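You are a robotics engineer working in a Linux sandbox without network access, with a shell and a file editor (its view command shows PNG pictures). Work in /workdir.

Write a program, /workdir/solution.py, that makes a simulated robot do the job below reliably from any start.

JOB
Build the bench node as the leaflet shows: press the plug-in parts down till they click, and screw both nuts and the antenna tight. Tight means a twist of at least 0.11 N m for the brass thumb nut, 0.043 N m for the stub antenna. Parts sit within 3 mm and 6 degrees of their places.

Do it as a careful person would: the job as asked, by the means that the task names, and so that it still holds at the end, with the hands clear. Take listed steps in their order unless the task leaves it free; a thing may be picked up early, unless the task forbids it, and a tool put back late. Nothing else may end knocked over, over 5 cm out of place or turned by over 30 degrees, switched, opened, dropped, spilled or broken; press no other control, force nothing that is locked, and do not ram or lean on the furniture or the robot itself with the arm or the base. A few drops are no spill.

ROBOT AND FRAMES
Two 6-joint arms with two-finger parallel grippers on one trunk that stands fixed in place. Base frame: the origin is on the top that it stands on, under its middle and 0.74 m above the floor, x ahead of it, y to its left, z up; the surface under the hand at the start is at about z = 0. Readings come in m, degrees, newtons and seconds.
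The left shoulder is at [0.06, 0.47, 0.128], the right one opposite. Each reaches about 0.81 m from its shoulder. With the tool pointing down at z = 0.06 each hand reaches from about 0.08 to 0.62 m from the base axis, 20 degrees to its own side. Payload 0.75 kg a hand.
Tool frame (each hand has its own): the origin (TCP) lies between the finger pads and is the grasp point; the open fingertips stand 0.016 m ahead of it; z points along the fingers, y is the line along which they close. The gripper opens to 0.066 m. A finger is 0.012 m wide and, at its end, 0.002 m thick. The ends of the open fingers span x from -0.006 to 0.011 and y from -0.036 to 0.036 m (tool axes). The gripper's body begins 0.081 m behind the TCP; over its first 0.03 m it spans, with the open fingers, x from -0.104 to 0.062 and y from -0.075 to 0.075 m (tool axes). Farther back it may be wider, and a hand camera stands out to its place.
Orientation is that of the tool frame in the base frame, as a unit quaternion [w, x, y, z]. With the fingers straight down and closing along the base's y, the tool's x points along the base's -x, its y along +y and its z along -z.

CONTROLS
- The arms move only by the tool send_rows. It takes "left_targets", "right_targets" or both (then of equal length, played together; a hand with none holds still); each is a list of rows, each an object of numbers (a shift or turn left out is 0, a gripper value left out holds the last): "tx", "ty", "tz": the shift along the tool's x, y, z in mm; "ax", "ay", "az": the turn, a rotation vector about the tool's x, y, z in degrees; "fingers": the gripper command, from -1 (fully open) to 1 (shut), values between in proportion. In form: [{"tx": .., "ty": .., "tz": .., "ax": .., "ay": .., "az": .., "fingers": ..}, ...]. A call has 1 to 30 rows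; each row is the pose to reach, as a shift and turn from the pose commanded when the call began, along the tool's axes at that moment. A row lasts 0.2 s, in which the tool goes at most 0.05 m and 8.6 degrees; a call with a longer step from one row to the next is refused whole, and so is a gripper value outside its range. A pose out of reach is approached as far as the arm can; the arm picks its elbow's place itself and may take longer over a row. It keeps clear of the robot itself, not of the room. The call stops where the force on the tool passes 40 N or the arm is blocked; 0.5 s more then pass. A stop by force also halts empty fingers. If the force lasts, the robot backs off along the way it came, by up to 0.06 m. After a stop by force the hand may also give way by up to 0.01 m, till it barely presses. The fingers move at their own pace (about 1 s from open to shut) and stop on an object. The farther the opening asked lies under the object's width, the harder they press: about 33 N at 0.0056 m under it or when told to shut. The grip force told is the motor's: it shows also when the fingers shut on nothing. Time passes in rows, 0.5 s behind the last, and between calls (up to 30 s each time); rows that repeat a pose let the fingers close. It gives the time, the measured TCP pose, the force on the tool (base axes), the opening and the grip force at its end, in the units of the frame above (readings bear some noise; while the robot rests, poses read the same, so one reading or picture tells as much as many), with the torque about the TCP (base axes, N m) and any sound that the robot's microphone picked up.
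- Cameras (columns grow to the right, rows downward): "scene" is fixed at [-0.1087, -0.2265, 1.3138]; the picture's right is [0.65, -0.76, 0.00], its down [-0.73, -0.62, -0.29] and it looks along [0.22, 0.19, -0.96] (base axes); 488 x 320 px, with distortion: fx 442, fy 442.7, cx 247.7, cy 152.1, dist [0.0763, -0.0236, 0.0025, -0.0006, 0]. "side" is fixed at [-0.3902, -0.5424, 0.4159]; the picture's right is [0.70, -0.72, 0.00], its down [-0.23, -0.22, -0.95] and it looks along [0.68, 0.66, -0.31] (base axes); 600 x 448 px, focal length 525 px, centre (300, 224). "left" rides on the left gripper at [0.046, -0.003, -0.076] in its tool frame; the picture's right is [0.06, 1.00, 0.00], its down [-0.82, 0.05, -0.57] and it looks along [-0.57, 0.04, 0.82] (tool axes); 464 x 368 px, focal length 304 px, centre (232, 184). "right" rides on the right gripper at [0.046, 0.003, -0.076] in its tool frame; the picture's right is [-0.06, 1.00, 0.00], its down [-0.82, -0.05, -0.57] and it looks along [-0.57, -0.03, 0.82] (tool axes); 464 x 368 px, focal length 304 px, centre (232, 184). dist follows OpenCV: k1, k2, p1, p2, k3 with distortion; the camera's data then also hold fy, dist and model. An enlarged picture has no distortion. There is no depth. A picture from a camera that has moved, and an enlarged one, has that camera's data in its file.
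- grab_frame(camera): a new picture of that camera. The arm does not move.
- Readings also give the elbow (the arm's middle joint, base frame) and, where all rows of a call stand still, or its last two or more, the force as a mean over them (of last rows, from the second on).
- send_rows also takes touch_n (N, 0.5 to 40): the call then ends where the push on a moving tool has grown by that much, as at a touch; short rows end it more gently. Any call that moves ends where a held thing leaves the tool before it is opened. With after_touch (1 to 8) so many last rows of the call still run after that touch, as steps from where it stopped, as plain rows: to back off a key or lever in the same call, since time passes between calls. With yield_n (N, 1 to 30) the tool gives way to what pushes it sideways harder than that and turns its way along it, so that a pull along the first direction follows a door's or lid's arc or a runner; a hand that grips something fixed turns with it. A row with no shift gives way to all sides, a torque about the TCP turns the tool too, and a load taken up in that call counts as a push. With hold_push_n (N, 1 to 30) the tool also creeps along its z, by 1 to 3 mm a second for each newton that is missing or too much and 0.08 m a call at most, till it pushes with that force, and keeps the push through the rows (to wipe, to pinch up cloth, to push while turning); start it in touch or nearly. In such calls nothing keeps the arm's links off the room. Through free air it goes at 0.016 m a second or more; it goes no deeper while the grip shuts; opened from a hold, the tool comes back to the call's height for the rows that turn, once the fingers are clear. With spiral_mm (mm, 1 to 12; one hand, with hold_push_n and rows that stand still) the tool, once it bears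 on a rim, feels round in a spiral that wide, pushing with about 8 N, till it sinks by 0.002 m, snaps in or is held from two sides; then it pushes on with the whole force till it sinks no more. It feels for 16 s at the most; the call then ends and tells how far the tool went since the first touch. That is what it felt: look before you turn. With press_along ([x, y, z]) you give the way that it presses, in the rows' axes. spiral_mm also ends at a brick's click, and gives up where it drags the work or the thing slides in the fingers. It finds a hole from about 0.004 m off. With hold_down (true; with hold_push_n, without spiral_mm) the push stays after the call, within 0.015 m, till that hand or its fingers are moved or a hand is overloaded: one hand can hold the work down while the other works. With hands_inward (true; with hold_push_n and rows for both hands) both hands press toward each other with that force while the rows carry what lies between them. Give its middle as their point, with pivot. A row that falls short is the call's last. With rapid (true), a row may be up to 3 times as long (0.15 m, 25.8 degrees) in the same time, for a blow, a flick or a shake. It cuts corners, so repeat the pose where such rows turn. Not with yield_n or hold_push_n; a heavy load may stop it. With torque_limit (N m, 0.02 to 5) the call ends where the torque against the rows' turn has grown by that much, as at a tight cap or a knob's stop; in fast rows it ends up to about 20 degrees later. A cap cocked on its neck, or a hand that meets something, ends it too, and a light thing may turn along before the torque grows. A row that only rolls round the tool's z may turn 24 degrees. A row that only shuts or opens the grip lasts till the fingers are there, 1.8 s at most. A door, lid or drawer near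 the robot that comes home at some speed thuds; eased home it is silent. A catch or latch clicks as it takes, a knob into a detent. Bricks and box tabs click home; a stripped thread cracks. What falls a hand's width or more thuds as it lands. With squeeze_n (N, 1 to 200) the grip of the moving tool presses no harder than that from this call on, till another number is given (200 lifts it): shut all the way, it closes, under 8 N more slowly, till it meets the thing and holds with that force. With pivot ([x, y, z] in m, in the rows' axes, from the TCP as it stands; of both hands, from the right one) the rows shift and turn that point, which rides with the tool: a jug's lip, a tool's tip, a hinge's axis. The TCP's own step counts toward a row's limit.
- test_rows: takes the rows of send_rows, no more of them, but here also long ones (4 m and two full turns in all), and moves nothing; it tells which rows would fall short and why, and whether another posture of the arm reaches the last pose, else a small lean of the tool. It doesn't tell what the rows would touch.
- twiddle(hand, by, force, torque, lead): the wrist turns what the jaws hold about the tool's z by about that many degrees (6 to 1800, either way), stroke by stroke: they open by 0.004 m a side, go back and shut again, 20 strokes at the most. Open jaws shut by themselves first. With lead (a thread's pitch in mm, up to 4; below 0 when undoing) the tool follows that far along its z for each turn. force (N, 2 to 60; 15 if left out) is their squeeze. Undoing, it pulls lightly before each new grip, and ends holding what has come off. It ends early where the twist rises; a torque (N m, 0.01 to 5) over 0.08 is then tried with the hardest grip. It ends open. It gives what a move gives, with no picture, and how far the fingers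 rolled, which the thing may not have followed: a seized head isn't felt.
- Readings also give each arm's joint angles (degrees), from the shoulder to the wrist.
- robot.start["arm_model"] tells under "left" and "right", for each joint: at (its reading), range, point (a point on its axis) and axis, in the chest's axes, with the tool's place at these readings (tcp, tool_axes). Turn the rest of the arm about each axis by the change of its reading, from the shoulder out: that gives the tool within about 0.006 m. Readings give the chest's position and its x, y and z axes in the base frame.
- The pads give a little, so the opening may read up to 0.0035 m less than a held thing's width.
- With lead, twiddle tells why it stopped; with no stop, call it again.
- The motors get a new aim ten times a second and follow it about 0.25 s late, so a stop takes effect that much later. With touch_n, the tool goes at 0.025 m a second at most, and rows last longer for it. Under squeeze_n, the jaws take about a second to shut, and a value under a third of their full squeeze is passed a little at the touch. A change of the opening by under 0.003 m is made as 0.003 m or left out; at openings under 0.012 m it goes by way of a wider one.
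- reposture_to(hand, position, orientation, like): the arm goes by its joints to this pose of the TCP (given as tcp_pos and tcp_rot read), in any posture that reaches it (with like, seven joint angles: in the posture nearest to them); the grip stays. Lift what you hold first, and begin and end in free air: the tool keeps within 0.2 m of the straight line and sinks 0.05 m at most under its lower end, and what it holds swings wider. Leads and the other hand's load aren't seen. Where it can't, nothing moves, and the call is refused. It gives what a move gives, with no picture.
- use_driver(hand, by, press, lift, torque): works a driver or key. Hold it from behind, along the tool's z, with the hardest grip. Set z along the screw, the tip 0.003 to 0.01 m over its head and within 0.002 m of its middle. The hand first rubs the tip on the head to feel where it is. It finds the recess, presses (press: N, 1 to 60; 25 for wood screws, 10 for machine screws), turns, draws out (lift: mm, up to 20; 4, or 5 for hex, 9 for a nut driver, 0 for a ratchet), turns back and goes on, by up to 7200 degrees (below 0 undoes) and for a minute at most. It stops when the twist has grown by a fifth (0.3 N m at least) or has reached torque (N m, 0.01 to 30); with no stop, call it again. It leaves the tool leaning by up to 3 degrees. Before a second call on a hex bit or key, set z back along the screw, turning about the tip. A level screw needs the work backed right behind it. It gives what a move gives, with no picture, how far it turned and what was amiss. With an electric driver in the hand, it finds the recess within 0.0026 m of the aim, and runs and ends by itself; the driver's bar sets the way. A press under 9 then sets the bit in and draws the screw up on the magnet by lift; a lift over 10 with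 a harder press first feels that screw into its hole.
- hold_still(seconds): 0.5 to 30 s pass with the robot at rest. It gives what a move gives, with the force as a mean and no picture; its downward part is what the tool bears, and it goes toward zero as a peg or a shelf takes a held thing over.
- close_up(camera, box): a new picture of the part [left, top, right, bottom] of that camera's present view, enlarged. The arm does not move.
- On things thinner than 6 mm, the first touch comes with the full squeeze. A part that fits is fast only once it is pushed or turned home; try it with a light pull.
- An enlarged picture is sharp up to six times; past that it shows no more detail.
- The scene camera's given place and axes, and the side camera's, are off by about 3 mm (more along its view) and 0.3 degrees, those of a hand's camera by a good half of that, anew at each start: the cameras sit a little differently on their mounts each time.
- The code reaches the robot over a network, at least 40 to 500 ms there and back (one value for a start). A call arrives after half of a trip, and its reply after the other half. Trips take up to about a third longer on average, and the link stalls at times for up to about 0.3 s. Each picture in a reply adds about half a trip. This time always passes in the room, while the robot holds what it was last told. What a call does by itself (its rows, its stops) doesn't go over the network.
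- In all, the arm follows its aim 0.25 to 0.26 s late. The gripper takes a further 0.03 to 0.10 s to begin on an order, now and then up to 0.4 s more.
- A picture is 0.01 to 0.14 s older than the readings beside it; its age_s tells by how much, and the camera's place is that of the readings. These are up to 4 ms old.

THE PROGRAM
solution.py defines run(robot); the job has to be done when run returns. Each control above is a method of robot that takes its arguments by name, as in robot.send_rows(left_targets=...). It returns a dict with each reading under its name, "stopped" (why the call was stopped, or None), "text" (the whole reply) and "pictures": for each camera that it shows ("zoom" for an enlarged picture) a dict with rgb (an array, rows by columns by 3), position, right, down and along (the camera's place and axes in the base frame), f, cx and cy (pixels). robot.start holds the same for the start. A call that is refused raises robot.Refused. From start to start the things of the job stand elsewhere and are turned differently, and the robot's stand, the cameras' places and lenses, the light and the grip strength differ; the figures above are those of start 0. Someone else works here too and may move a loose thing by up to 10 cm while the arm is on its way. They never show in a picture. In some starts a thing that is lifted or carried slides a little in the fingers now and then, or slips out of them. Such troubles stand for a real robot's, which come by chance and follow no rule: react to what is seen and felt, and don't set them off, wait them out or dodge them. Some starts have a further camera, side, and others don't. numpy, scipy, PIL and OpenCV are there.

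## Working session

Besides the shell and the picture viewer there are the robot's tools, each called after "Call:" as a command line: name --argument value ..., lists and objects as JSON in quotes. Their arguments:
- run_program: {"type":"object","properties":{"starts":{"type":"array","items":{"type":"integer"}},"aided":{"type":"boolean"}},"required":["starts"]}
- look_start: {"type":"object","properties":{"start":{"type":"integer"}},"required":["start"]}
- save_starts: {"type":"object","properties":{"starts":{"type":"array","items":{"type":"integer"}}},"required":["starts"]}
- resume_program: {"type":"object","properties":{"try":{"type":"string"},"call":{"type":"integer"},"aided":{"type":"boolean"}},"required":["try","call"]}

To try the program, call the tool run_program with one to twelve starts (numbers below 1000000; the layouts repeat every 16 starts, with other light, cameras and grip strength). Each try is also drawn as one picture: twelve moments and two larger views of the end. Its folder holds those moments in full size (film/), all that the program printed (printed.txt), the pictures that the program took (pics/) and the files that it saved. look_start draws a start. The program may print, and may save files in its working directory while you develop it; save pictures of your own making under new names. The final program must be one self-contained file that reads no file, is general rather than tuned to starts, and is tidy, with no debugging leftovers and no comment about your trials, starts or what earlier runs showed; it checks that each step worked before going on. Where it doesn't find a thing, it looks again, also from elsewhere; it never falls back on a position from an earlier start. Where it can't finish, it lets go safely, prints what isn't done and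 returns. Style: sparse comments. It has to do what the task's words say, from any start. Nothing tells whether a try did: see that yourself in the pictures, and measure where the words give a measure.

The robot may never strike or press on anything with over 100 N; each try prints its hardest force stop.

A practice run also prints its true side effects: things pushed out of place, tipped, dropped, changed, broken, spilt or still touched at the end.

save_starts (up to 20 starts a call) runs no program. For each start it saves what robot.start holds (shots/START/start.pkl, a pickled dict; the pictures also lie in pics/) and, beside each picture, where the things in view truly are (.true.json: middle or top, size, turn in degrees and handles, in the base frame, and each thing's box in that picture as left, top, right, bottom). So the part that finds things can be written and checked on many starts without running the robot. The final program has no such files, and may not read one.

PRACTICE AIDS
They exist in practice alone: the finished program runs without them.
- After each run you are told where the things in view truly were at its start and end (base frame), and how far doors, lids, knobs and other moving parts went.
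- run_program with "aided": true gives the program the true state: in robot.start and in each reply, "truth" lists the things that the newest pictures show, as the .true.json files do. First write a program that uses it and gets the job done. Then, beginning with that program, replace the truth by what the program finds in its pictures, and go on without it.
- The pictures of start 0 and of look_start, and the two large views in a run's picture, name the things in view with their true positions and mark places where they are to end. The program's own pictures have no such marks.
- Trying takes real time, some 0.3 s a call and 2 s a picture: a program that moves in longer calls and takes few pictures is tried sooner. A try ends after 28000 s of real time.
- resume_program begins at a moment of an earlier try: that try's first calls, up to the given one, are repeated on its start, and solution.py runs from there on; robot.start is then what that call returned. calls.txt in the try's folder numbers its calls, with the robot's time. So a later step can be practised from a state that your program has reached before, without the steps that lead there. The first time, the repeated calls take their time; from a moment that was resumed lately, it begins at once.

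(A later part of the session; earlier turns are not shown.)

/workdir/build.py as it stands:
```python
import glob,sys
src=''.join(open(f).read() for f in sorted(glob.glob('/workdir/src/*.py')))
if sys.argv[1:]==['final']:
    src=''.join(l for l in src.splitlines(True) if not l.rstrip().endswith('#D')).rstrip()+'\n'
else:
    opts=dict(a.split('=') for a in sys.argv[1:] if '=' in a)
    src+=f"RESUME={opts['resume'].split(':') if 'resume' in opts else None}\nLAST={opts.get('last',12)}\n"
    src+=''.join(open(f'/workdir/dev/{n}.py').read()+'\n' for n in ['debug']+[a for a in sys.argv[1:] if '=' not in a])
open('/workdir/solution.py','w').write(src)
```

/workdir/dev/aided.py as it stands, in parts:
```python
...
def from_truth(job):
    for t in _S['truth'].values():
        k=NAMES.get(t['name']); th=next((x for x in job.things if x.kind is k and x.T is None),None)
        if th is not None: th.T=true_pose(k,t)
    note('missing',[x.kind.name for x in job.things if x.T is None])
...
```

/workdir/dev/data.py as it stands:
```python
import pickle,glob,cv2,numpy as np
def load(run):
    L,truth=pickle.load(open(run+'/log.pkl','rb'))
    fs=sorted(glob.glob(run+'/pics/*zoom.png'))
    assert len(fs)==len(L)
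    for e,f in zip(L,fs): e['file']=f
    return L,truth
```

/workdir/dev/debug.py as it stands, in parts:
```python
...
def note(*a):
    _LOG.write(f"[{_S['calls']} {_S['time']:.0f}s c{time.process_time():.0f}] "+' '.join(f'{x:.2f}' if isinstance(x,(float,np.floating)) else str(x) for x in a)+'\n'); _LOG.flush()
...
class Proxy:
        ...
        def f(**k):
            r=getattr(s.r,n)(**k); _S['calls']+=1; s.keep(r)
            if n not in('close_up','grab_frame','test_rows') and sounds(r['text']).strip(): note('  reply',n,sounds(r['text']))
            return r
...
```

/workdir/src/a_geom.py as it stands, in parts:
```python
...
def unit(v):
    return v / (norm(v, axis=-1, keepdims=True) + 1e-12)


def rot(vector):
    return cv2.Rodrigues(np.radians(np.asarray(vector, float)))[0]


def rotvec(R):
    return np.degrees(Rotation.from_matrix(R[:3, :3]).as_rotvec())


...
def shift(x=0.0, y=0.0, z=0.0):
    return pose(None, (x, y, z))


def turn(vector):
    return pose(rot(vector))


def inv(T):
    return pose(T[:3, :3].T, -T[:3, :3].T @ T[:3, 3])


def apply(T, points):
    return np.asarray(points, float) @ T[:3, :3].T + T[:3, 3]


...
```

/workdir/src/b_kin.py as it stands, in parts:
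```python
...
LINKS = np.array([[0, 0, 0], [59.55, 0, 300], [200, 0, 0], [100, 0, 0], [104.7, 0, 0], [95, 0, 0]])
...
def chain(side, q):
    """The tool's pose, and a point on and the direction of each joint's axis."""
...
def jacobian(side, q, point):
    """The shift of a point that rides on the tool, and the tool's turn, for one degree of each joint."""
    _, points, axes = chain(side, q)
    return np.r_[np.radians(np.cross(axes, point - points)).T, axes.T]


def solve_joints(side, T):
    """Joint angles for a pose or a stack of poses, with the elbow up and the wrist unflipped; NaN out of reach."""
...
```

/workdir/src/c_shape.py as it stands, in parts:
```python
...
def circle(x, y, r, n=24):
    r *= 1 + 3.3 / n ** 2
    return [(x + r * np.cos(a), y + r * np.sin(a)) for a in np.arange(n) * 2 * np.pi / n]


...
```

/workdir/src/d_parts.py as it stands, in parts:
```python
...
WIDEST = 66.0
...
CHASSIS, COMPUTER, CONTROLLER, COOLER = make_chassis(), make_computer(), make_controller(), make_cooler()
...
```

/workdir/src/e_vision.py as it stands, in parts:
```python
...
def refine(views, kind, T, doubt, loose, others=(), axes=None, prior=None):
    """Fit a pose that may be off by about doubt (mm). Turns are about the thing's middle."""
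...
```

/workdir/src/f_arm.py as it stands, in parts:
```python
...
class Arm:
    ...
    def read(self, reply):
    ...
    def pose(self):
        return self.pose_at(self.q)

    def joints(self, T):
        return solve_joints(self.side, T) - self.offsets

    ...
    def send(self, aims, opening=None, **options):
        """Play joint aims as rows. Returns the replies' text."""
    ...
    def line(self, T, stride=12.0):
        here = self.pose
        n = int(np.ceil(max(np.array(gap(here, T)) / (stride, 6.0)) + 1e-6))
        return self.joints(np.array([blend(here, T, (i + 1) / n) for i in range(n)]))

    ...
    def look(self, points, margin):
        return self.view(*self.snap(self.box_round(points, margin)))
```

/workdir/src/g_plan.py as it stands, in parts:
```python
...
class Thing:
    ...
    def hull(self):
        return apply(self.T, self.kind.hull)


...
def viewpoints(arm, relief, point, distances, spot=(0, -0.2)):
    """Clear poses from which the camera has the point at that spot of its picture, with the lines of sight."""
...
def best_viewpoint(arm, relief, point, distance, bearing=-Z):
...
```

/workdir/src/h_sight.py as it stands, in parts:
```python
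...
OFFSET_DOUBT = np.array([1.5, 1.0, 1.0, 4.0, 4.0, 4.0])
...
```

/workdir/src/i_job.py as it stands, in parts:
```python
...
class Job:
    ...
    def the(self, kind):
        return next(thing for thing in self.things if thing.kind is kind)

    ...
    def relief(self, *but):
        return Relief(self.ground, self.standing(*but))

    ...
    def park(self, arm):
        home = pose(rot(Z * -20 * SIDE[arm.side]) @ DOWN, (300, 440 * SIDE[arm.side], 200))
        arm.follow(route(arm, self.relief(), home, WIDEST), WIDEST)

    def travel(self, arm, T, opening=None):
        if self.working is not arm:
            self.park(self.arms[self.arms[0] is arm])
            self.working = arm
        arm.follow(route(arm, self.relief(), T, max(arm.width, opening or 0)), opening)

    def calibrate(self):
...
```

View /tmp/m.png

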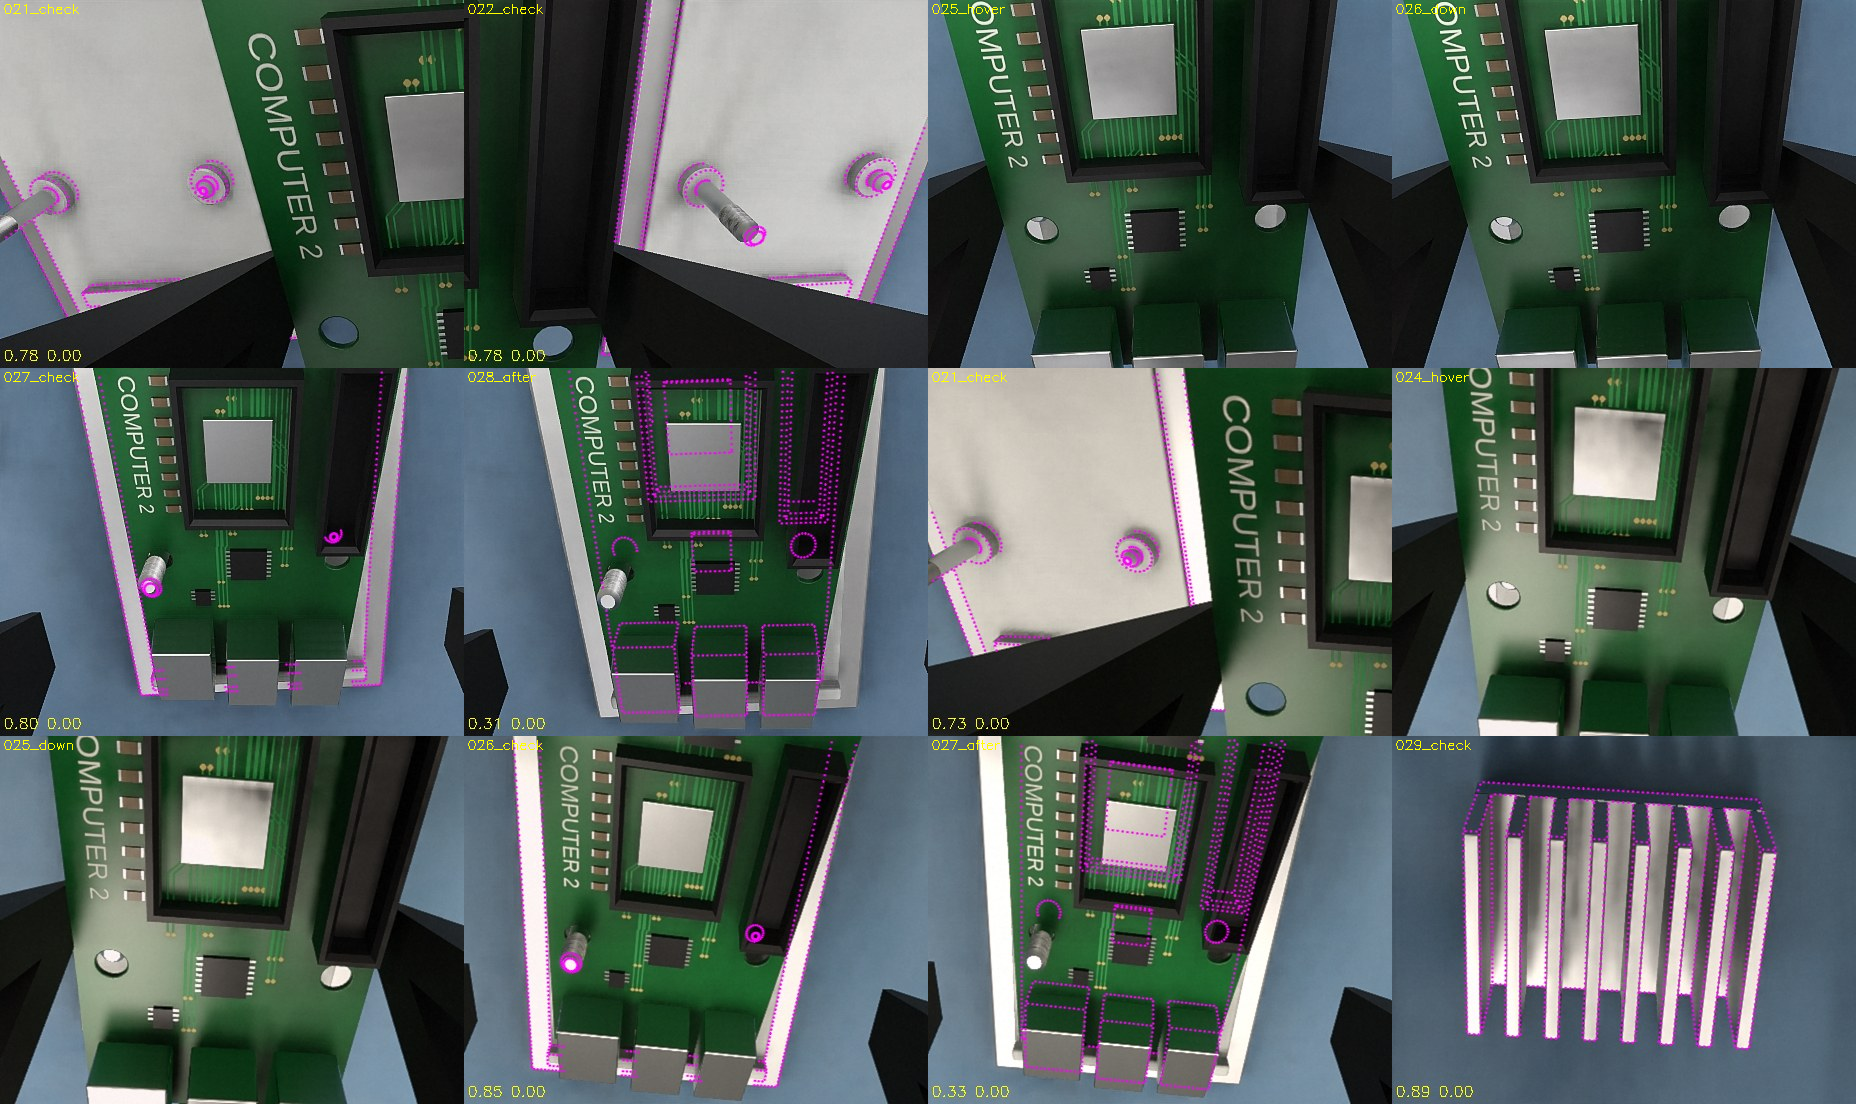

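```bash
cd /workdir && cat > dev/x4.py <<'EOF'
exec(open('/workdir/dev/aided.py').read().split('def run(')[0])
def run(robot):
    job=Job(Proxy(robot)); rng=np.random.default_rng(1); D=[]
    for a in job.arms: job.park(a)
    job.robot.grab_frame(camera='scene'); from_truth(job); job.calibrate()
    board=job.the(COMPUTER)
    def rec(arm,tag,aims,look=True):
        e=dict(side=arm.side,tag=tag,aims=np.array(aims),q=arm.q.copy(),t=arm.reply['time'],force=arm.force.copy(),torque=arm.reply[arm.side+'_wrist_torque'],eye=arm.eye,offsets=arm.offsets,mount=arm.mount)
        if look:
            v=arm.look(board.hull(),8); f=refine([v],COMPUTER,board.T,4,(30,30,30,8,8,8)); f=refine([v],COMPUTER,f.T,1,(30,30,30,8,8,8))
            e.update(q2=arm.q.copy(),seen=inv(v.T)@f.T,support=f.support,spread=f.spread)
        D.append(e); pickle.dump((D,board.T),open('data.pkl','wb'))
    try:
      for arm in job.arms:
        T,_=best_viewpoint(arm,job.relief(),board.middle,170); job.travel(arm,T,WIDEST)
        home=solve_joints(arm.side,arm.sent); aim=home.copy(); rec(arm,'start',[aim])
        for n in range(50):
            size=rng.choice([0.08,0.2,0.5,1.0]); aim=aim+rng.normal(size=6)*size-0.25*(aim-home)
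            aims=[aim]*int(rng.choice([1,2,2,5])); arm.send(aims); rec(arm,'small',aims)
            if n%6==5:
                for s in (0.5,2,5): arm.read(job.robot.hold_still(seconds=s)); rec(arm,'still',[aim],False)
        poses,sights=viewpoints(arm,job.relief(),board.middle,np.array([170,230,330]))
        ok=np.flatnonzero(-unit(sights)[:,2]>0.75); used=[]
        for n in range(24):
            q=arm.joints(poses[ok]); d=np.abs(q-arm.q).max(1); k=ok[rng.choice(np.flatnonzero((d>10)&(d<70)))]
            before=arm.q.copy(); job.travel(arm,poses[k],WIDEST); rec(arm,'big',[before,solve_joints(arm.side,arm.sent)])
    except Exception: note(traceback.format_exc())
EOF
python3 build.py x4
```

```text
(no output)
```

Call:
run_program --starts '[1,5]' --aided true

```text
start 1: the program ran to its end; ended at 578 s after 388 calls; force stops 0; side effects: none; picture: runs/012_start1/film.png
truly, at the start (base frame, m): node chassis middle [0.254, -0.097, 0.021], turned 99.0 degrees; computer board middle [0.237, 0.062, 0.031], turned -70.0 degrees; controller board middle [0.11, 0.099, 0.008], turned -74.0 degrees; nylon spacer middle [0.332, 0.217, 0.01], turned -58.0 degrees; nylon spacer middle [0.131, -0.164, 0.01], turned 33.0 degrees; chip cooler middle [0.121, -0.05, 0.008], turned 50.0 degrees; brass thumb nut middle [0.265, -0.236, 0.008], turned 30.0 degrees; brass thumb nut middle [0.174, -0.201, 0.008], turned 111.0 degrees; four-pole plug middle [0.129, -0.12, 0.006], turned -163.0 degrees; three-pole plug middle [0.465, -0.243, 0.006], turned 24.0 degrees; radio module middle [0.169, -0.404, 0.01], turned 99.0 degrees; clip-in fan middle [0.414, 0.038, 0.01], turned -1.0 degrees; stub antenna middle [0.359, -0.26, 0.033], turned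 96.0 degrees; board rest middle [0.235, 0.067, 0.011], turned -70.0 degrees; board rest middle [0.335, 0.08, 0.011], turned -90.0 degrees; peg block middle [0.351, -0.182, 0.008], turned -84.0 degrees
truly, at the end (base frame, m): node chassis middle [0.254, -0.097, 0.021], turned 99.0 degrees; computer board middle [0.237, 0.062, 0.031], turned -70.0 degrees; controller board middle [0.11, 0.099, 0.008], turned -74.0 degrees; nylon spacer middle [0.332, 0.217, 0.01], turned -58.0 degrees; nylon spacer middle [0.131, -0.164, 0.01], turned 33.0 degrees; chip cooler middle [0.121, -0.05, 0.008], turned 50.0 degrees; brass thumb nut middle [0.265, -0.236, 0.008], turned 30.0 degrees; brass thumb nut middle [0.174, -0.201, 0.008], turned 111.0 degrees; four-pole plug middle [0.129, -0.12, 0.006], turned -163.0 degrees; three-pole plug middle [0.465, -0.243, 0.006], turned 24.0 degrees; radio module middle [0.169, -0.404, 0.01], turned 99.0 degrees; clip-in fan middle [0.414, 0.038, 0.01], turned -1.0 degrees; stub antenna middle [0.359, -0.26, 0.033], turned 96.0 degrees; board rest middle [0.235, 0.067, 0.011], turned -70.0 degrees; board rest middle [0.335, 0.08, 0.011], turned -90.0 degrees; scrap tray middle [0.27, -0.515, 0.014], turned -90.0 degrees

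start 5: the program ran to its end; ended at 538 s after 387 calls; force stops 0; side effects: none; picture: runs/012_start5/film.png
truly, at the start (base frame, m): node chassis middle [0.221, -0.033, 0.021], turned -95.0 degrees; computer board middle [0.246, 0.118, 0.031], turned -92.0 degrees; controller board middle [0.395, 0.267, 0.008], turned -143.0 degrees; nylon spacer middle [0.169, -0.284, 0.01], turned -69.0 degrees; nylon spacer middle [0.155, -0.186, 0.01], turned 134.0 degrees; chip cooler middle [0.285, 0.307, 0.008], turned -8.0 degrees; brass thumb nut middle [0.24, -0.216, 0.008], turned 167.0 degrees; brass thumb nut middle [0.364, -0.213, 0.008], turned -118.0 degrees; four-pole plug middle [0.103, -0.062, 0.006], turned -56.0 degrees; three-pole plug middle [0.415, -0.004, 0.006], turned -157.0 degrees; radio module middle [0.121, -0.149, 0.01], turned 87.0 degrees; clip-in fan middle [0.105, 0.022, 0.01], turned -176.0 degrees; stub antenna middle [0.354, -0.152, 0.033], turned 98.0 degrees; locking bar middle [0.315, 0.43, 0.006], turned -90.0 degrees; purple fuse carrier middle [0.331, 0.57, 0.013], turned -99.0 degrees; knurled nut middle [0.235, 0.446, 0.019], turned 90.0 degrees
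truly, at the end (base frame, m): node chassis middle [0.221, -0.033, 0.021], turned -95.0 degrees; computer board middle [0.246, 0.118, 0.031], turned -92.0 degrees; controller board middle [0.395, 0.267, 0.008], turned -143.0 degrees; nylon spacer middle [0.169, -0.284, 0.01], turned -69.0 degrees; nylon spacer middle [0.155, -0.186, 0.01], turned 134.0 degrees; chip cooler middle [0.285, 0.307, 0.008], turned -8.0 degrees; brass thumb nut middle [0.24, -0.216, 0.008], turned 167.0 degrees; brass thumb nut middle [0.364, -0.213, 0.008], turned -118.0 degrees; four-pole plug middle [0.103, -0.062, 0.006], turned -56.0 degrees; three-pole plug middle [0.415, -0.004, 0.006], turned -157.0 degrees; radio module middle [0.121, -0.149, 0.01], turned 87.0 degrees; clip-in fan middle [0.105, 0.022, 0.01], turned -176.0 degrees; stub antenna middle [0.354, -0.152, 0.033], turned 98.0 degrees; board rest middle [0.246, 0.124, 0.011], turned -92.0 degrees; board rest middle [0.335, 0.13, 0.011], turned -90.0 degrees; scrap tray middle [0.27, -0.465, 0.014], turned -90.0 degrees
```

```bash
cd /workdir && cat > dev/load.py <<'EOF'
import glob,pickle
exec(''.join(open(f).read() for f in sorted(glob.glob('/workdir/src/*.py'))))
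np.set_printoptions(precision=2,suppress=True,linewidth=220)
def note(*a): pass
def show(*a,**k): pass
def plot(series,out,cols=6,size=300):
    ims=[]
    for title,sets,lim in series:
        im=np.full((size,size,3),255,np.uint8); (x0,x1),(y0,y1)=lim
        P=lambda x,y:(int((x-x0)/(x1-x0)*size),int(size-(y-y0)/(y1-y0)*size))
        cv2.line(im,P(x0,0),P(x1,0),(200,200,200)); cv2.line(im,P(0,y0),P(0,y1),(200,200,200)); cv2.rectangle(im,(0,0),(size-1,size-1),0)
        for (xs,ys),c in zip(sets,[(255,0,0),(0,0,255),(0,160,0),(0,0,0)]):
            for x,y in zip(xs,ys): cv2.circle(im,P(x,y),2,c,-1)
        cv2.putText(im,f'{title} {lim}',(3,12),0,.38,0); ims.append(im)
    while len(ims)%cols: ims.append(ims[0]*0)
    cv2.imwrite(out,np.vstack([np.hstack(ims[i:i+cols]) for i in range(0,len(ims),cols)]))
EOF
cat > /tmp/a.py <<'EOF'
exec(open('/workdir/dev/load.py').read())
S=[]
for st in (1,5):
  D,B=pickle.load(open(f'/workdir/runs/012_start{st}/data.pkl','rb'))
  for side in('right','left'):
    E=[e for e in D if e['side']==side and e['tag']!='big']
    for j in range(6):
        sets=[]
        for tag in('small','still'):
            I=[i for i in range(1,len(E)) if E[i]['tag']==tag]
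            sets.append(([E[i]['aims'][-1][j]-E[i-1]['q'][j] for i in I],[E[i]['aims'][-1][j]-E[i]['q'][j] for i in I]))
        S.append((f'{st}{side[0]} j{j+1}',sets,((-2,2),(-1,1))))
    print(st,side,E[0]['q'])
plot(S,'/tmp/m.png')
EOF
python3 /tmp/a.py
```

```text
1 right [63.29 50.53 36.17 21.22 96.21 83.21]
1 left [-59.18  33.69  64.67 -14.41 100.07 -38.46]
5 right [ 64.86  47.95  40.51  21.17  78.92 127.91]
5 left [-55.04  25.37  80.17 -11.99  94.2  -32.55]
```

View /tmp/m.png

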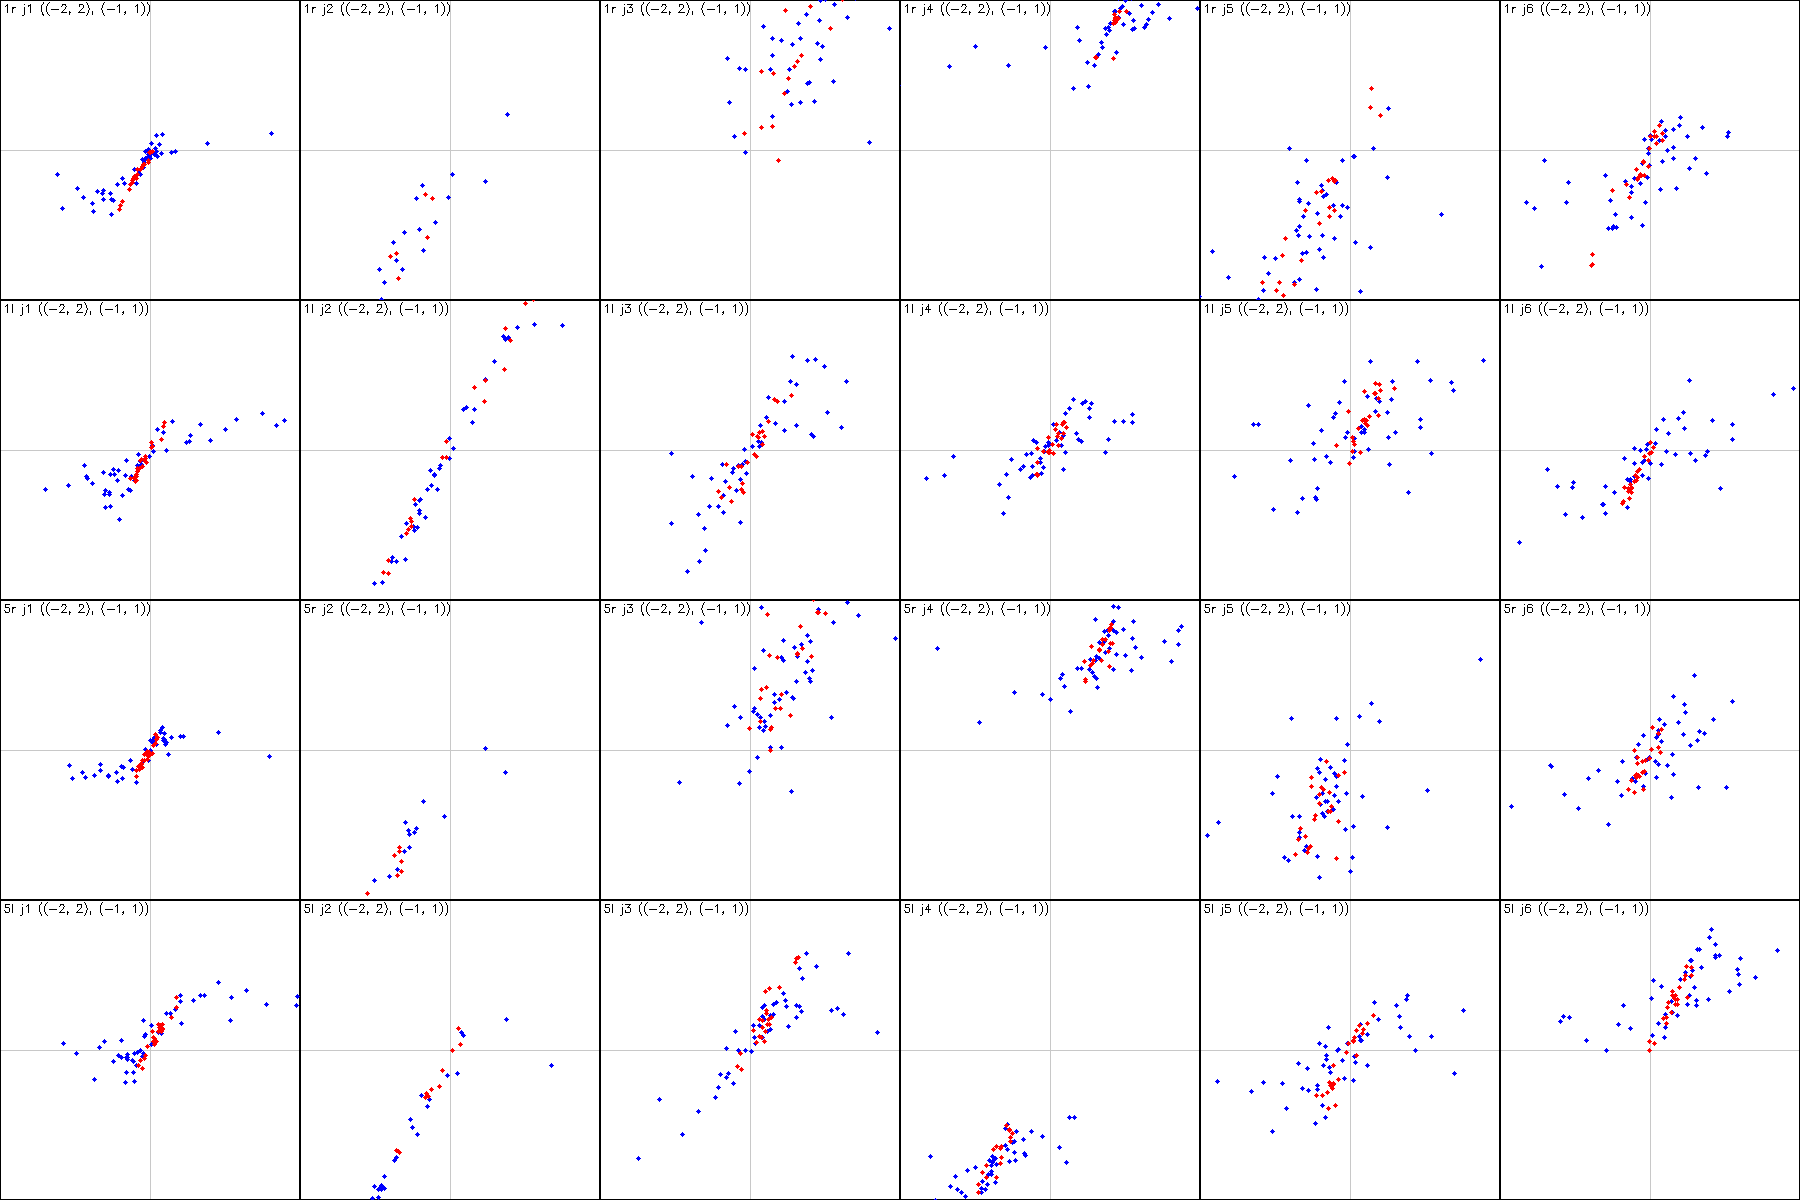

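```bash
cd /workdir && cat > /tmp/a.py <<'EOF'
exec(open('/workdir/dev/load.py').read())
np.set_printoptions(precision=3)
for st in (0,1,5):
    s=pickle.load(open(f'/workdir/shots/{st}/start.pkl','rb'))
    print({k:s[k] for k in s if k.startswith('right')}, {k:np.array(v).tolist() for k,v in s['pictures']['right'].items() if k!='rgb'})
for st in (1,5):
  D,B=pickle.load(open(f'/workdir/runs/012_start{st}/data.pkl','rb'))
  for side in('right','left'):
    E=[e for e in D if e['side']==side and e['tag']=='small']
    d=np.array([e['q']-e['q2'] for e in E]); print(st,side,'q-q2',d.mean(0),d.std(0))
    g=np.array([np.r_[chain(side,e['q'])[0][:3,3]-chain(side,e['q2'])[0][:3,3],rotvec(chain(side,e['q'])[0]@inv(chain(side,e['q2'])[0]))] for e in E]); print('   cart',g.mean(0),g.std(0))
E=[e for e in D if e['side']=='right' and e['tag']!='big']
for e in E[5:20]: print(e['tag'],round(e['t'],1),e['aims'][-1]-e['q'],e['aims'][-1]-e.get('q2',np.nan),e['force'])
EOF
python3 /tmp/a.py; sed -n 1,44p dev/kinid.py | cut -c1-220 | head -30
```

```text
{'right_tcp_pos': [0.3328, -0.1209, 0.2122], 'right_tcp_rot': [-0.003, 0.0, 1.0, -0.005], 'right_force': [-0.8, -0.2, -0.7], 'right_wrist_torque': [0.03, -0.01, -0.03], 'right_grip_width': 0.0661, 'right_gripper_force': 0.1, 'right_joint angles': [52.0, 17.3, 0.0, 69.8, 0.0, 93.7, 51.9], 'right_elbow': [0.15, -0.3549, 0.3971]} {'position': [0.2868, -0.1183, 0.2885], 'right': [0.0596, 0.9982, -0.0086], 'down': [0.8219, -0.0442, 0.568], 'along': [0.5667, -0.041, -0.823], 'f': 303.6, 'cx': 232.0, 'cy': 184.0, 'age_s': 0.036}
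{'right_tcp_pos': [0.3822, -0.3529, 0.2916], 'right_tcp_rot': [-0.004, 0.0, 1.0, -0.003], 'right_force': [0.1, -0.1, -0.8], 'right_wrist_torque': [0.01, -0.02, 0.0], 'right_grip_width': 0.0659, 'right_gripper_force': 0.1, 'right_joint angles': [20.1, -1.6, 0.0, 79.7, -0.1, 102.5, 19.9], 'right_elbow': [0.1079, -0.452, 0.4301]} {'position': [0.3355, -0.3491, 0.3676], 'right': [0.0601, 0.9981, -0.0055], 'down': [0.8214, -0.0464, 0.5684], 'along': [0.5672, -0.0386, -0.8227], 'f': 303.6, 'cx': 232.0, 'cy': 184.0, 'age_s': 0.039}
{'right_tcp_pos': [0.287, -0.3054, 0.3434], 'right_tcp_rot': [-0.003, 0.0, 1.0, -0.003], 'right_force': [0.2, 0.0, -0.3], 'right_wrist_torque': [-0.02, 0.02, 0.01], 'right_grip_width': 0.0659, 'right_gripper_force': 0.1, 'right_joint angles': [36.0, -10.7, 0.0, 79.4, -0.1, 111.9, 35.9], 'right_elbow': [0.0621, -0.4679, 0.4341]} {'position': [0.2406, -0.3006, 0.4192], 'right': [0.0593, 0.9982, -0.0066], 'down': [0.82, -0.0449, 0.5705], 'along': [0.5692, -0.0392, -0.8212], 'f': 303.6, 'cx': 232.0, 'cy': 184.0, 'age_s': 0.027}
1 right q-q2 [-0.008  0.145 -0.286  0.033  0.106 -0.005] [0.022 0.106 0.2   0.052 0.145 0.064]
   cart [0.176 0.382 0.074 0.052 0.009 0.035] [0.151 0.153 0.315 0.06  0.054 0.055]
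1 left q-q2 [ 0.061  0.053 -0.026 -0.044 -0.021  0.093] [0.038 0.064 0.086 0.059 0.078 0.059]
   cart [ 0.401 -0.014 -0.301 -0.052  0.053 -0.013] [0.174 0.223 0.273 0.086 0.054 0.066]
5 right q-q2 [-0.126  0.155 -0.261  0.034  0.17  -0.132] [0.025 0.074 0.15  0.068 0.105 0.078]
   cart [ 1.207 -0.203 -0.159 -0.004  0.008  0.056] [0.205 0.197 0.298 0.063 0.051 0.058]
5 left q-q2 [ 0.008  0.129 -0.203 -0.019  0.11  -0.012] [0.026 0.046 0.071 0.037 0.068 0.047]
   cart [ 0.309 -0.435  0.012  0.017  0.037  0.001] [0.161 0.169 0.209 0.044 0.044 0.05 ]
small 109.8 [ 0.079  0.012  0.152  0.544  0.189 -0.033] [-0.024  0.083 -0.105  0.57   0.212 -0.126] [-2.6 -6.5 -0.5]
small 110.8 [-0.068 -0.678  0.34   0.475 -0.413 -0.19 ] [-0.203 -0.615  0.315  0.57  -0.399 -0.358] [1.5 2.9 0.7]
still 112.1 [-0.068 -0.675  0.279  0.471 -0.358 -0.168] [nan nan nan nan nan nan] [0.82 2.47 1.3 ]
still 114.8 [-0.032 -0.651  0.138  0.455 -0.262 -0.09 ] [nan nan nan nan nan nan] [0.96 2.06 1.22]
still 120.4 [-0.06  -0.808  0.342  0.588 -0.407 -0.266] [nan nan nan nan nan nan] [0.39 0.96 0.8 ]
small 121.4 [-0.191 -1.133  0.345  0.613 -0.29   0.359] [-0.301 -0.958  0.041  0.597 -0.049  0.19 ] [2.5 4.5 1.1]
small 122.6 [ 0.07  -1.248  0.382  0.49  -0.175 -0.098] [-0.065 -1.057  0.09   0.522 -0.004 -0.159] [-1.1 -0.9  0.5]
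small 124.5 [ 0.049 -1.805  0.018  0.605  0.035 -0.134] [-0.11  -1.78   0.015  0.713  0.092 -0.428] [4.27 8.61 1.15]
small 126.4 [ 0.034 -1.794  0.22   0.799 -0.346 -0.063] [-0.102 -1.675  0.013  0.878 -0.181 -0.296] [ 2.49  4.66 -0.05]
small 127.6 [ 0.038 -1.615  0.314  0.809 -0.302 -0.158] [-0.072 -1.424  0.048  0.835 -0.225 -0.24 ] [-2.5 -6.2 -1.6]
small 129.4 [-0.009 -2.082  0.851  0.805 -0.57  -0.101] [-0.142 -1.878  0.521  0.806 -0.375 -0.226] [ 1.18  2.54 -0.46]
still 130.8 [-0.014 -2.117  1.012  0.816 -0.686 -0.153] [nan nan nan nan nan nan] [-0.8  -1.52 -1.88]
still 133.4 [-0.042 -1.978  0.909  0.835 -0.597 -0.173] [nan nan nan nan nan nan] [-0.5  -0.91 -1.55]
still 139.0 [-0.022 -1.894  0.915  0.709 -0.579 -0.053] [nan nan nan nan nan nan] [ 0.14  0.07 -0.96]
small 139.8 [ 0.111 -1.772  0.519  0.726 -0.528  0.101] [-0.045 -1.661  0.338  0.829 -0.425 -0.058] [-2.4 -3.6 -2.7]
import sys; sys.path.insert(0,'/workdir/dev')
from pm import *
from data import load
import pickle,glob
from scipy.optimize import least_squares
np.set_printoptions(precision=2,suppress=True,linewidth=220)
D=pickle.load(open('/workdir/dev/poses.pkl','rb'))
def Tread(h,r):
    q=r[h+'_tcp_rot']
    return pose(Rotation.from_quat([q[1],q[2],q[3],q[0]]).as_matrix(), np.array(r[h+'_tcp_pos'])*1000)
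def gravity(h,q):
    T,P,A=chain(h,q); m=[0,0.8,0.35,0.4,0.2,0.6]
    c=[P[0],(P[1]+P[2])/2,(P[2]+P[3])/2,(P[3]+P[4])/2,(P[4]+P[5])/2,apply(T,(-10,0,-90))]
    return np.array([sum(A[j]@np.cross(c[k]-P[j],-Z*9.81*m[k]) for k in range(j,6)) for j in range(6)])/1000
def samples(run,h):
    L,t=load(run); out=[]
    for e in L:
        if e['cam']!=h or not isinstance(e['tag'],dict) or e['tag']['size'][0]<.1: continue
        f='/workdir/'+e['file'] if not e['file'].startswith('/') else e['file']
        n,T,s=D[f]
        if s<{'node':.6,'computer':.65,'controller':.7}[n]: continue
        v=mkview(f); Tt=Tread(h,e['read']); q=solve_joints(h,Tt)
        out.append(dict(n=n,q=q,cam=inv(Tt)@v.T,rel=inv(v.T)@T,T=T,tag=e['tag'],g=gravity(h,q),e=solve_joints(h,e['cmd'])-q))
    return out
if __name__=='__main__':
  for run in sorted(glob.glob('/workdir/runs/006_start*')):
    if not os.path.exists(run+'/log.pkl'): continue
    for h in SIDE:
        S=samples(run,h); names=sorted({s['n'] for s in S})
        O={n:[s for s in S if s['n']==n][0] for n in names}
```

```bash
cd /workdir && cat >> dev/load.py <<'EOF'
def gravity(h,q):
    T,P,A=chain(h,q); m=[0,0.8,0.35,0.4,0.2,0.6]
    c=[P[0],(P[1]+P[2])/2,(P[2]+P[3])/2,(P[3]+P[4])/2,(P[4]+P[5])/2,apply(T,(-10,0,-90))]
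    return np.array([sum(A[j]@np.cross(c[k]-P[j],-Z*9.81*m[k]) for k in range(j,6)) for j in range(6)])/1000
EOF
cat > /tmp/a.py <<'EOF'
exec(open('/workdir/dev/load.py').read())
from scipy.optimize import least_squares
for st in (1,5):
  D,B=pickle.load(open(f'/workdir/runs/012_start{st}/data.pkl','rb'))
  for side in('right','left'):
    E=[e for e in D if e['side']==side and e['tag']=='small']
    for key in('q2','q'):
        W=[chain(side,e[key]+e['offsets'])[0]@e['eye']@e['seen'] for e in E]
        r=np.array([np.r_[T[:3,3]-B[:3,3],rotvec(T@inv(B))] for T in W]); print(st,side,key,'mean',r.mean(0),'std',r.std(0))
        if key=='q2': r2=r-r.mean(0)
    # regress on trailing sign
    lag=np.array([e['aims'][-1]-e['q2'] for e in E]); lag-=lag.mean(0)
    dq=np.array([e['q2'] for e in E]); dq-=dq.mean(0)
    for name,A in(('lag',lag),('dq',dq)):
        c=np.linalg.lstsq(A,r2,rcond=None)[0]; print('    after',name,(r2-A@c).std(0))
    J=jacobian(side,E[0]['q2'],B[:3,3]); w=np.array([1,1,1,3,3,3.])
    A=np.concatenate([J*l*w[:,None] for l in lag]); c=np.linalg.lstsq(A,(r2*w).ravel(),rcond=None)[0]; print('    per-joint lag coef',c,((r2*w).ravel()-A@c).reshape(-1,6).std(0)/w)
EOF
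python3 /tmp/a.py
```

```text
1 right q2 mean [ 1.78 -0.83 -0.35  0.24 -0.4   0.09] std [0.11 0.11 0.11 0.13 0.12 0.03]
1 right q mean [ 1.95 -0.41 -0.27  0.3  -0.39  0.13] std [0.13 0.2  0.3  0.14 0.14 0.06]
    after lag [0.1  0.11 0.11 0.11 0.1  0.03]
    after dq [0.1  0.09 0.09 0.11 0.09 0.03]
    per-joint lag coef [-0.02 -0.   -0.02 -0.05 -0.01  0.03] [0.1  0.12 0.11 0.13 0.11 0.03]
1 left q2 mean [-0.2   0.45  0.34  0.41 -0.35 -0.04] std [0.13 0.12 0.11 0.12 0.06 0.01]
1 left q mean [ 0.13  0.37  0.04  0.36 -0.3  -0.05] std [0.17 0.29 0.23 0.14 0.07 0.07]
    after lag [0.12 0.12 0.1  0.1  0.05 0.01]
    after dq [0.1  0.12 0.1  0.04 0.04 0.01]
    per-joint lag coef [ 0.01  0.01 -0.03  0.04  0.01 -0.03] [0.13 0.13 0.11 0.11 0.06 0.02]
5 right q2 mean [ 0.06 -1.12  0.25 -0.37 -0.5   0.12] std [0.13 0.15 0.18 0.15 0.24 0.05]
5 right q mean [ 1.25 -1.34  0.08 -0.38 -0.49  0.17] std [0.17 0.15 0.23 0.15 0.25 0.07]
    after lag [0.12 0.13 0.17 0.13 0.23 0.04]
    after dq [0.12 0.13 0.15 0.1  0.13 0.03]
    per-joint lag coef [ 0.    0.01  0.   -0.07  0.01  0.02] [0.13 0.15 0.17 0.15 0.24 0.05]
5 left q2 mean [-0.09  1.16 -0.42  0.25 -0.36  0.04] std [0.12 0.11 0.12 0.05 0.03 0.02]
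5 left q mean [ 0.16  0.76 -0.4   0.27 -0.33  0.04] std [0.13 0.14 0.16 0.06 0.06 0.05]
    after lag [0.11 0.1  0.11 0.04 0.03 0.01]
    after dq [0.12 0.1  0.11 0.03 0.02 0.01]
    per-joint lag coef [ 0.01  0.   -0.   -0.   -0.02  0.01] [0.12 0.11 0.12 0.05 0.03 0.02]
```

```bash
cd /workdir && cat > /tmp/a.py <<'EOF'
exec(open('/workdir/dev/load.py').read())
from scipy.optimize import least_squares
L0=LINKS.copy()
for st in (1,5):
  D,B=pickle.load(open(f'/workdir/runs/012_start{st}/data.pkl','rb'))
  for side in('right','left'):
    E=[e for e in D if e['side']==side and e['tag'] in('big','start') and e['support']>.55]
    M=[e for e in D if e['side']==side and e['tag']=='small']
    dm=np.mean([np.r_[(inv(chain(side,e['q2'])[0])@chain(side,e['q'])[0])[:3,3],rotvec(inv(chain(side,e['q2'])[0])@chain(side,e['q'])[0])] for e in M],0)
    for e in E: e['qq']=solve_joints(side,chain(side,e['q2'])[0]@pose(rot(dm[3:]),dm[:3])); e['g']=gravity(side,e['qq'])
    print(st,side,len(E),'q range',np.ptp([e['qq'] for e in E],axis=0))
    groups={'off':(6,OFFSET_DOUBT),'board':(3,[99]*3),'eyeR':(3,[.5]*3),'eyeT':(3,[2]*3),'flex':(6,[1]*6),'f':(1,[.02]),'bz':(3,[3,.5,.5]),'sin':(12,[1]*12),'scale':(6,[.02]*6)}
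    for use in(['off','board'],['off','board','eyeR'],['off','board','eyeR','eyeT'],['off','board','flex'],['off','board','eyeR','eyeT','flex'],['off','board','eyeR','eyeT','flex','bz'],['off','board','eyeR','eyeT','flex','scale']):
        idx=np.cumsum([0]+[groups[u][0] for u in use]); sig=np.concatenate([groups[u][1] for u in use])
        def res(x,raw=False):
            P={k:np.zeros(v[0]) for k,v in groups.items()}; P.update({u:x[idx[i]:idx[i+1]] for i,u in enumerate(use)})
            Bt=shift(*P['board'][:2],P['bz'][0])@B@turn([*P['bz'][1:],P['board'][2]]); out=[]
            for e in E:
                T=chain(side,e['qq']+P['off']+P['flex']*e['g']+P['scale']*(e['qq']-E[0]['qq']))[0]@e['eye']@pose(rot(P['eyeR']),P['eyeT'])@e['seen']
                out.append(np.r_[T[:3,3]-Bt[:3,3],rotvec(T@inv(Bt))])
            out=np.array(out)
            return out if raw else np.r_[(out/[.3,.3,.4,.25,.25,.07]).ravel(),x/sig]
        x=least_squares(res,np.zeros(idx[-1]),loss='soft_l1').x
        print('  ',use[2:],res(x,True).std(0),'|',' '.join(f'{u}{x[idx[i]:idx[i+1]]}' for i,u in enumerate(use) if u not in('board',) and (u!='off' or len(use) in (2,5))))
EOF
python3 /tmp/a.py
```

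```text
1 right 25 q range [ 28.53  52.16  85.96  52.42  90.04 137.77]
   [] [0.71 0.31 0.31 0.24 0.22 0.06] | off[-0.28  0.17 -0.65  2.68  0.8   1.05]
   ['eyeR'] [0.36 0.26 0.21 0.28 0.29 0.06] | eyeR[ 0.16  0.28 -0.07]
   ['eyeR', 'eyeT'] [0.24 0.19 0.21 0.28 0.29 0.04] | eyeR[0.02 0.16 0.13] eyeT[ 0.16 -1.14  0.44]
   ['flex'] [0.61 0.29 0.28 0.23 0.23 0.06] | flex[-0.    0.01  0.07 -0.32 -0.3   0.12]
   ['eyeR', 'eyeT', 'flex'] [0.22 0.19 0.23 0.26 0.29 0.04] | off[-0.26  0.12 -0.69  2.49  0.73  1.47] eyeR[0.02 0.15 0.13] eyeT[ 0.12 -0.74 -0.23] flex[-0.    0.    0.03 -0.31 -0.17  0.07]
   ['eyeR', 'eyeT', 'flex', 'bz'] [0.15 0.14 0.22 0.22 0.21 0.04] | eyeR[-0.02  0.01  0.01] eyeT[ 0.25 -1.21  0.33] flex[ 0.    0.01  0.04 -0.13 -0.13 -0.13] bz[-1.25  0.53 -0.28]
   ['eyeR', 'eyeT', 'flex', 'scale'] [0.21 0.2  0.24 0.26 0.29 0.04] | eyeR[0.03 0.12 0.1 ] eyeT[ 0.24 -0.75 -0.17] flex[-0.    0.05 -0.06 -0.26 -0.33 -0.02] scale[ 0. -0. -0.  0. -0. -0.]
1 left 25 q range [ 44.67  54.85  79.77  62.12  73.03 212.69]
   [] [0.16 0.17 0.24 0.32 0.21 0.04] | off[ 0.1   0.24 -0.02  0.17 -0.44 -0.88]
   ['eyeR'] [0.13 0.14 0.23 0.31 0.22 0.03] | eyeR[-0.   -0.16  0.2 ]
   ['eyeR', 'eyeT'] [0.13 0.14 0.23 0.31 0.22 0.03] | eyeR[ 0.01 -0.   -0.01] eyeT[-0.26  0.04  0.01]
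   ['flex'] [0.16 0.15 0.22 0.31 0.2  0.04] | flex[ 0.    0.01  0.07  0.2   0.06 -0.07]
   ['eyeR', 'eyeT', 'flex'] [0.12 0.15 0.21 0.29 0.21 0.03] | off[ 0.09  0.06 -0.05  0.11 -0.44 -1.08] eyeR[ 0.03 -0.02 -0.02] eyeT[-0.22 -0.23  0.59] flex[-0.    0.01  0.03  0.28  0.19  0.03]
   ['eyeR', 'eyeT', 'flex', 'bz'] [0.1  0.15 0.21 0.27 0.21 0.03] | eyeR[-0.   -0.03 -0.03] eyeT[-0.16 -0.35  0.58] flex[-0.    0.01  0.05  0.18  0.18 -0.1 ] bz[ 1.93  0.24 -0.2 ]
   ['eyeR', 'eyeT', 'flex', 'scale'] [0.11 0.14 0.17 0.29 0.21 0.02] | eyeR[ 0.03 -0.01 -0.01] eyeT[-0.21 -0.11  0.33] flex[-0.    0.03 -0.    0.05  0.18 -0.02] scale[-0. -0. -0. -0. -0. -0.]
5 right 25 q range [ 25.91  63.28  89.72  62.73  83.36 103.36]
   [] [0.73 0.49 0.41 0.17 0.2  0.07] | off[-0.23  0.16 -0.28 -1.53 -0.77 -3.63]
   ['eyeR'] [0.28 0.39 0.43 0.18 0.24 0.05] | eyeR[ 0.24  0.5  -0.45]
   ['eyeR', 'eyeT'] [0.18 0.31 0.45 0.19 0.23 0.04] | eyeR[0.1  0.15 0.02] eyeT[ 0.53 -0.97 -0.03]
   ['flex'] [0.68 0.51 0.38 0.17 0.22 0.06] | flex[-0.   -0.01  0.09 -0.34 -0.19 -0.15]
   ['eyeR', 'eyeT', 'flex'] [0.17 0.32 0.42 0.18 0.23 0.04] | off[ 0.01  0.33 -0.3  -1.74 -0.72 -3.36] eyeR[0.09 0.13 0.01] eyeT[ 0.63 -0.95 -0.19] flex[ 0.   -0.02 -0.01 -0.15  0.02 -0.79]
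   ['eyeR', 'eyeT', 'flex', 'bz'] [0.13 0.29 0.45 0.15 0.2  0.04] | eyeR[ 0.08  0.01 -0.1 ] eyeT[ 0.94 -1.25  0.21] flex[ 0.   -0.02 -0.03  0.02  0.08 -0.73] bz[-1.63  0.31 -0.1 ]
   ['eyeR', 'eyeT', 'flex', 'scale'] [0.16 0.3  0.37 0.18 0.23 0.04] | eyeR[ 0.06  0.07 -0.05] eyeT[ 0.93 -1.62  0.95] flex[ 0.   -0.06 -0.   -0.16 -0.18 -0.55] scale[ 0.01  0.01  0.    0.   -0.    0.  ]
5 left 25 q range [ 57.81  68.95  92.11  81.63  90.46 189.05]
   [] [0.3  0.36 0.29 0.25 0.25 0.11] | off[ 0.1   0.25 -0.43 -1.09  0.29 -0.94]
   ['eyeR'] [0.26 0.31 0.29 0.25 0.26 0.09] | eyeR[-0.02 -0.31  0.54]
   ['eyeR', 'eyeT'] [0.11 0.16 0.28 0.27 0.24 0.07] | eyeR[-0.15  0.1   0.1 ] eyeT[-0.65 -0.4  -0.84]
   ['flex'] [0.27 0.26 0.28 0.22 0.26 0.08] | flex[-0.   -0.01  0.04  0.36  0.05  1.44]
   ['eyeR', 'eyeT', 'flex'] [0.14 0.13 0.27 0.24 0.24 0.06] | off[-0.01  0.28 -0.32 -1.14  0.33 -0.83] eyeR[-0.12  0.09  0.08] eyeT[-0.6  -0.47 -0.59] flex[ 0.   -0.   -0.01  0.27  0.02  0.36]
   ['eyeR', 'eyeT', 'flex', 'bz'] [0.13 0.13 0.29 0.23 0.23 0.06] | eyeR[-0.15  0.07  0.07] eyeT[-0.56 -0.36 -1.08] flex[-0.    0.   -0.02  0.08 -0.09 -0.01] bz[2.18 0.14 0.01]
   ['eyeR', 'eyeT', 'flex', 'scale'] [0.14 0.14 0.23 0.25 0.24 0.05] | eyeR[-0.13  0.06  0.06] eyeT[-0.49 -0.45 -0.65] flex[-0.    0.09 -0.05  0.25  0.08  0.11] scale[-0.   -0.01  0.    0.    0.    0.  ]
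```

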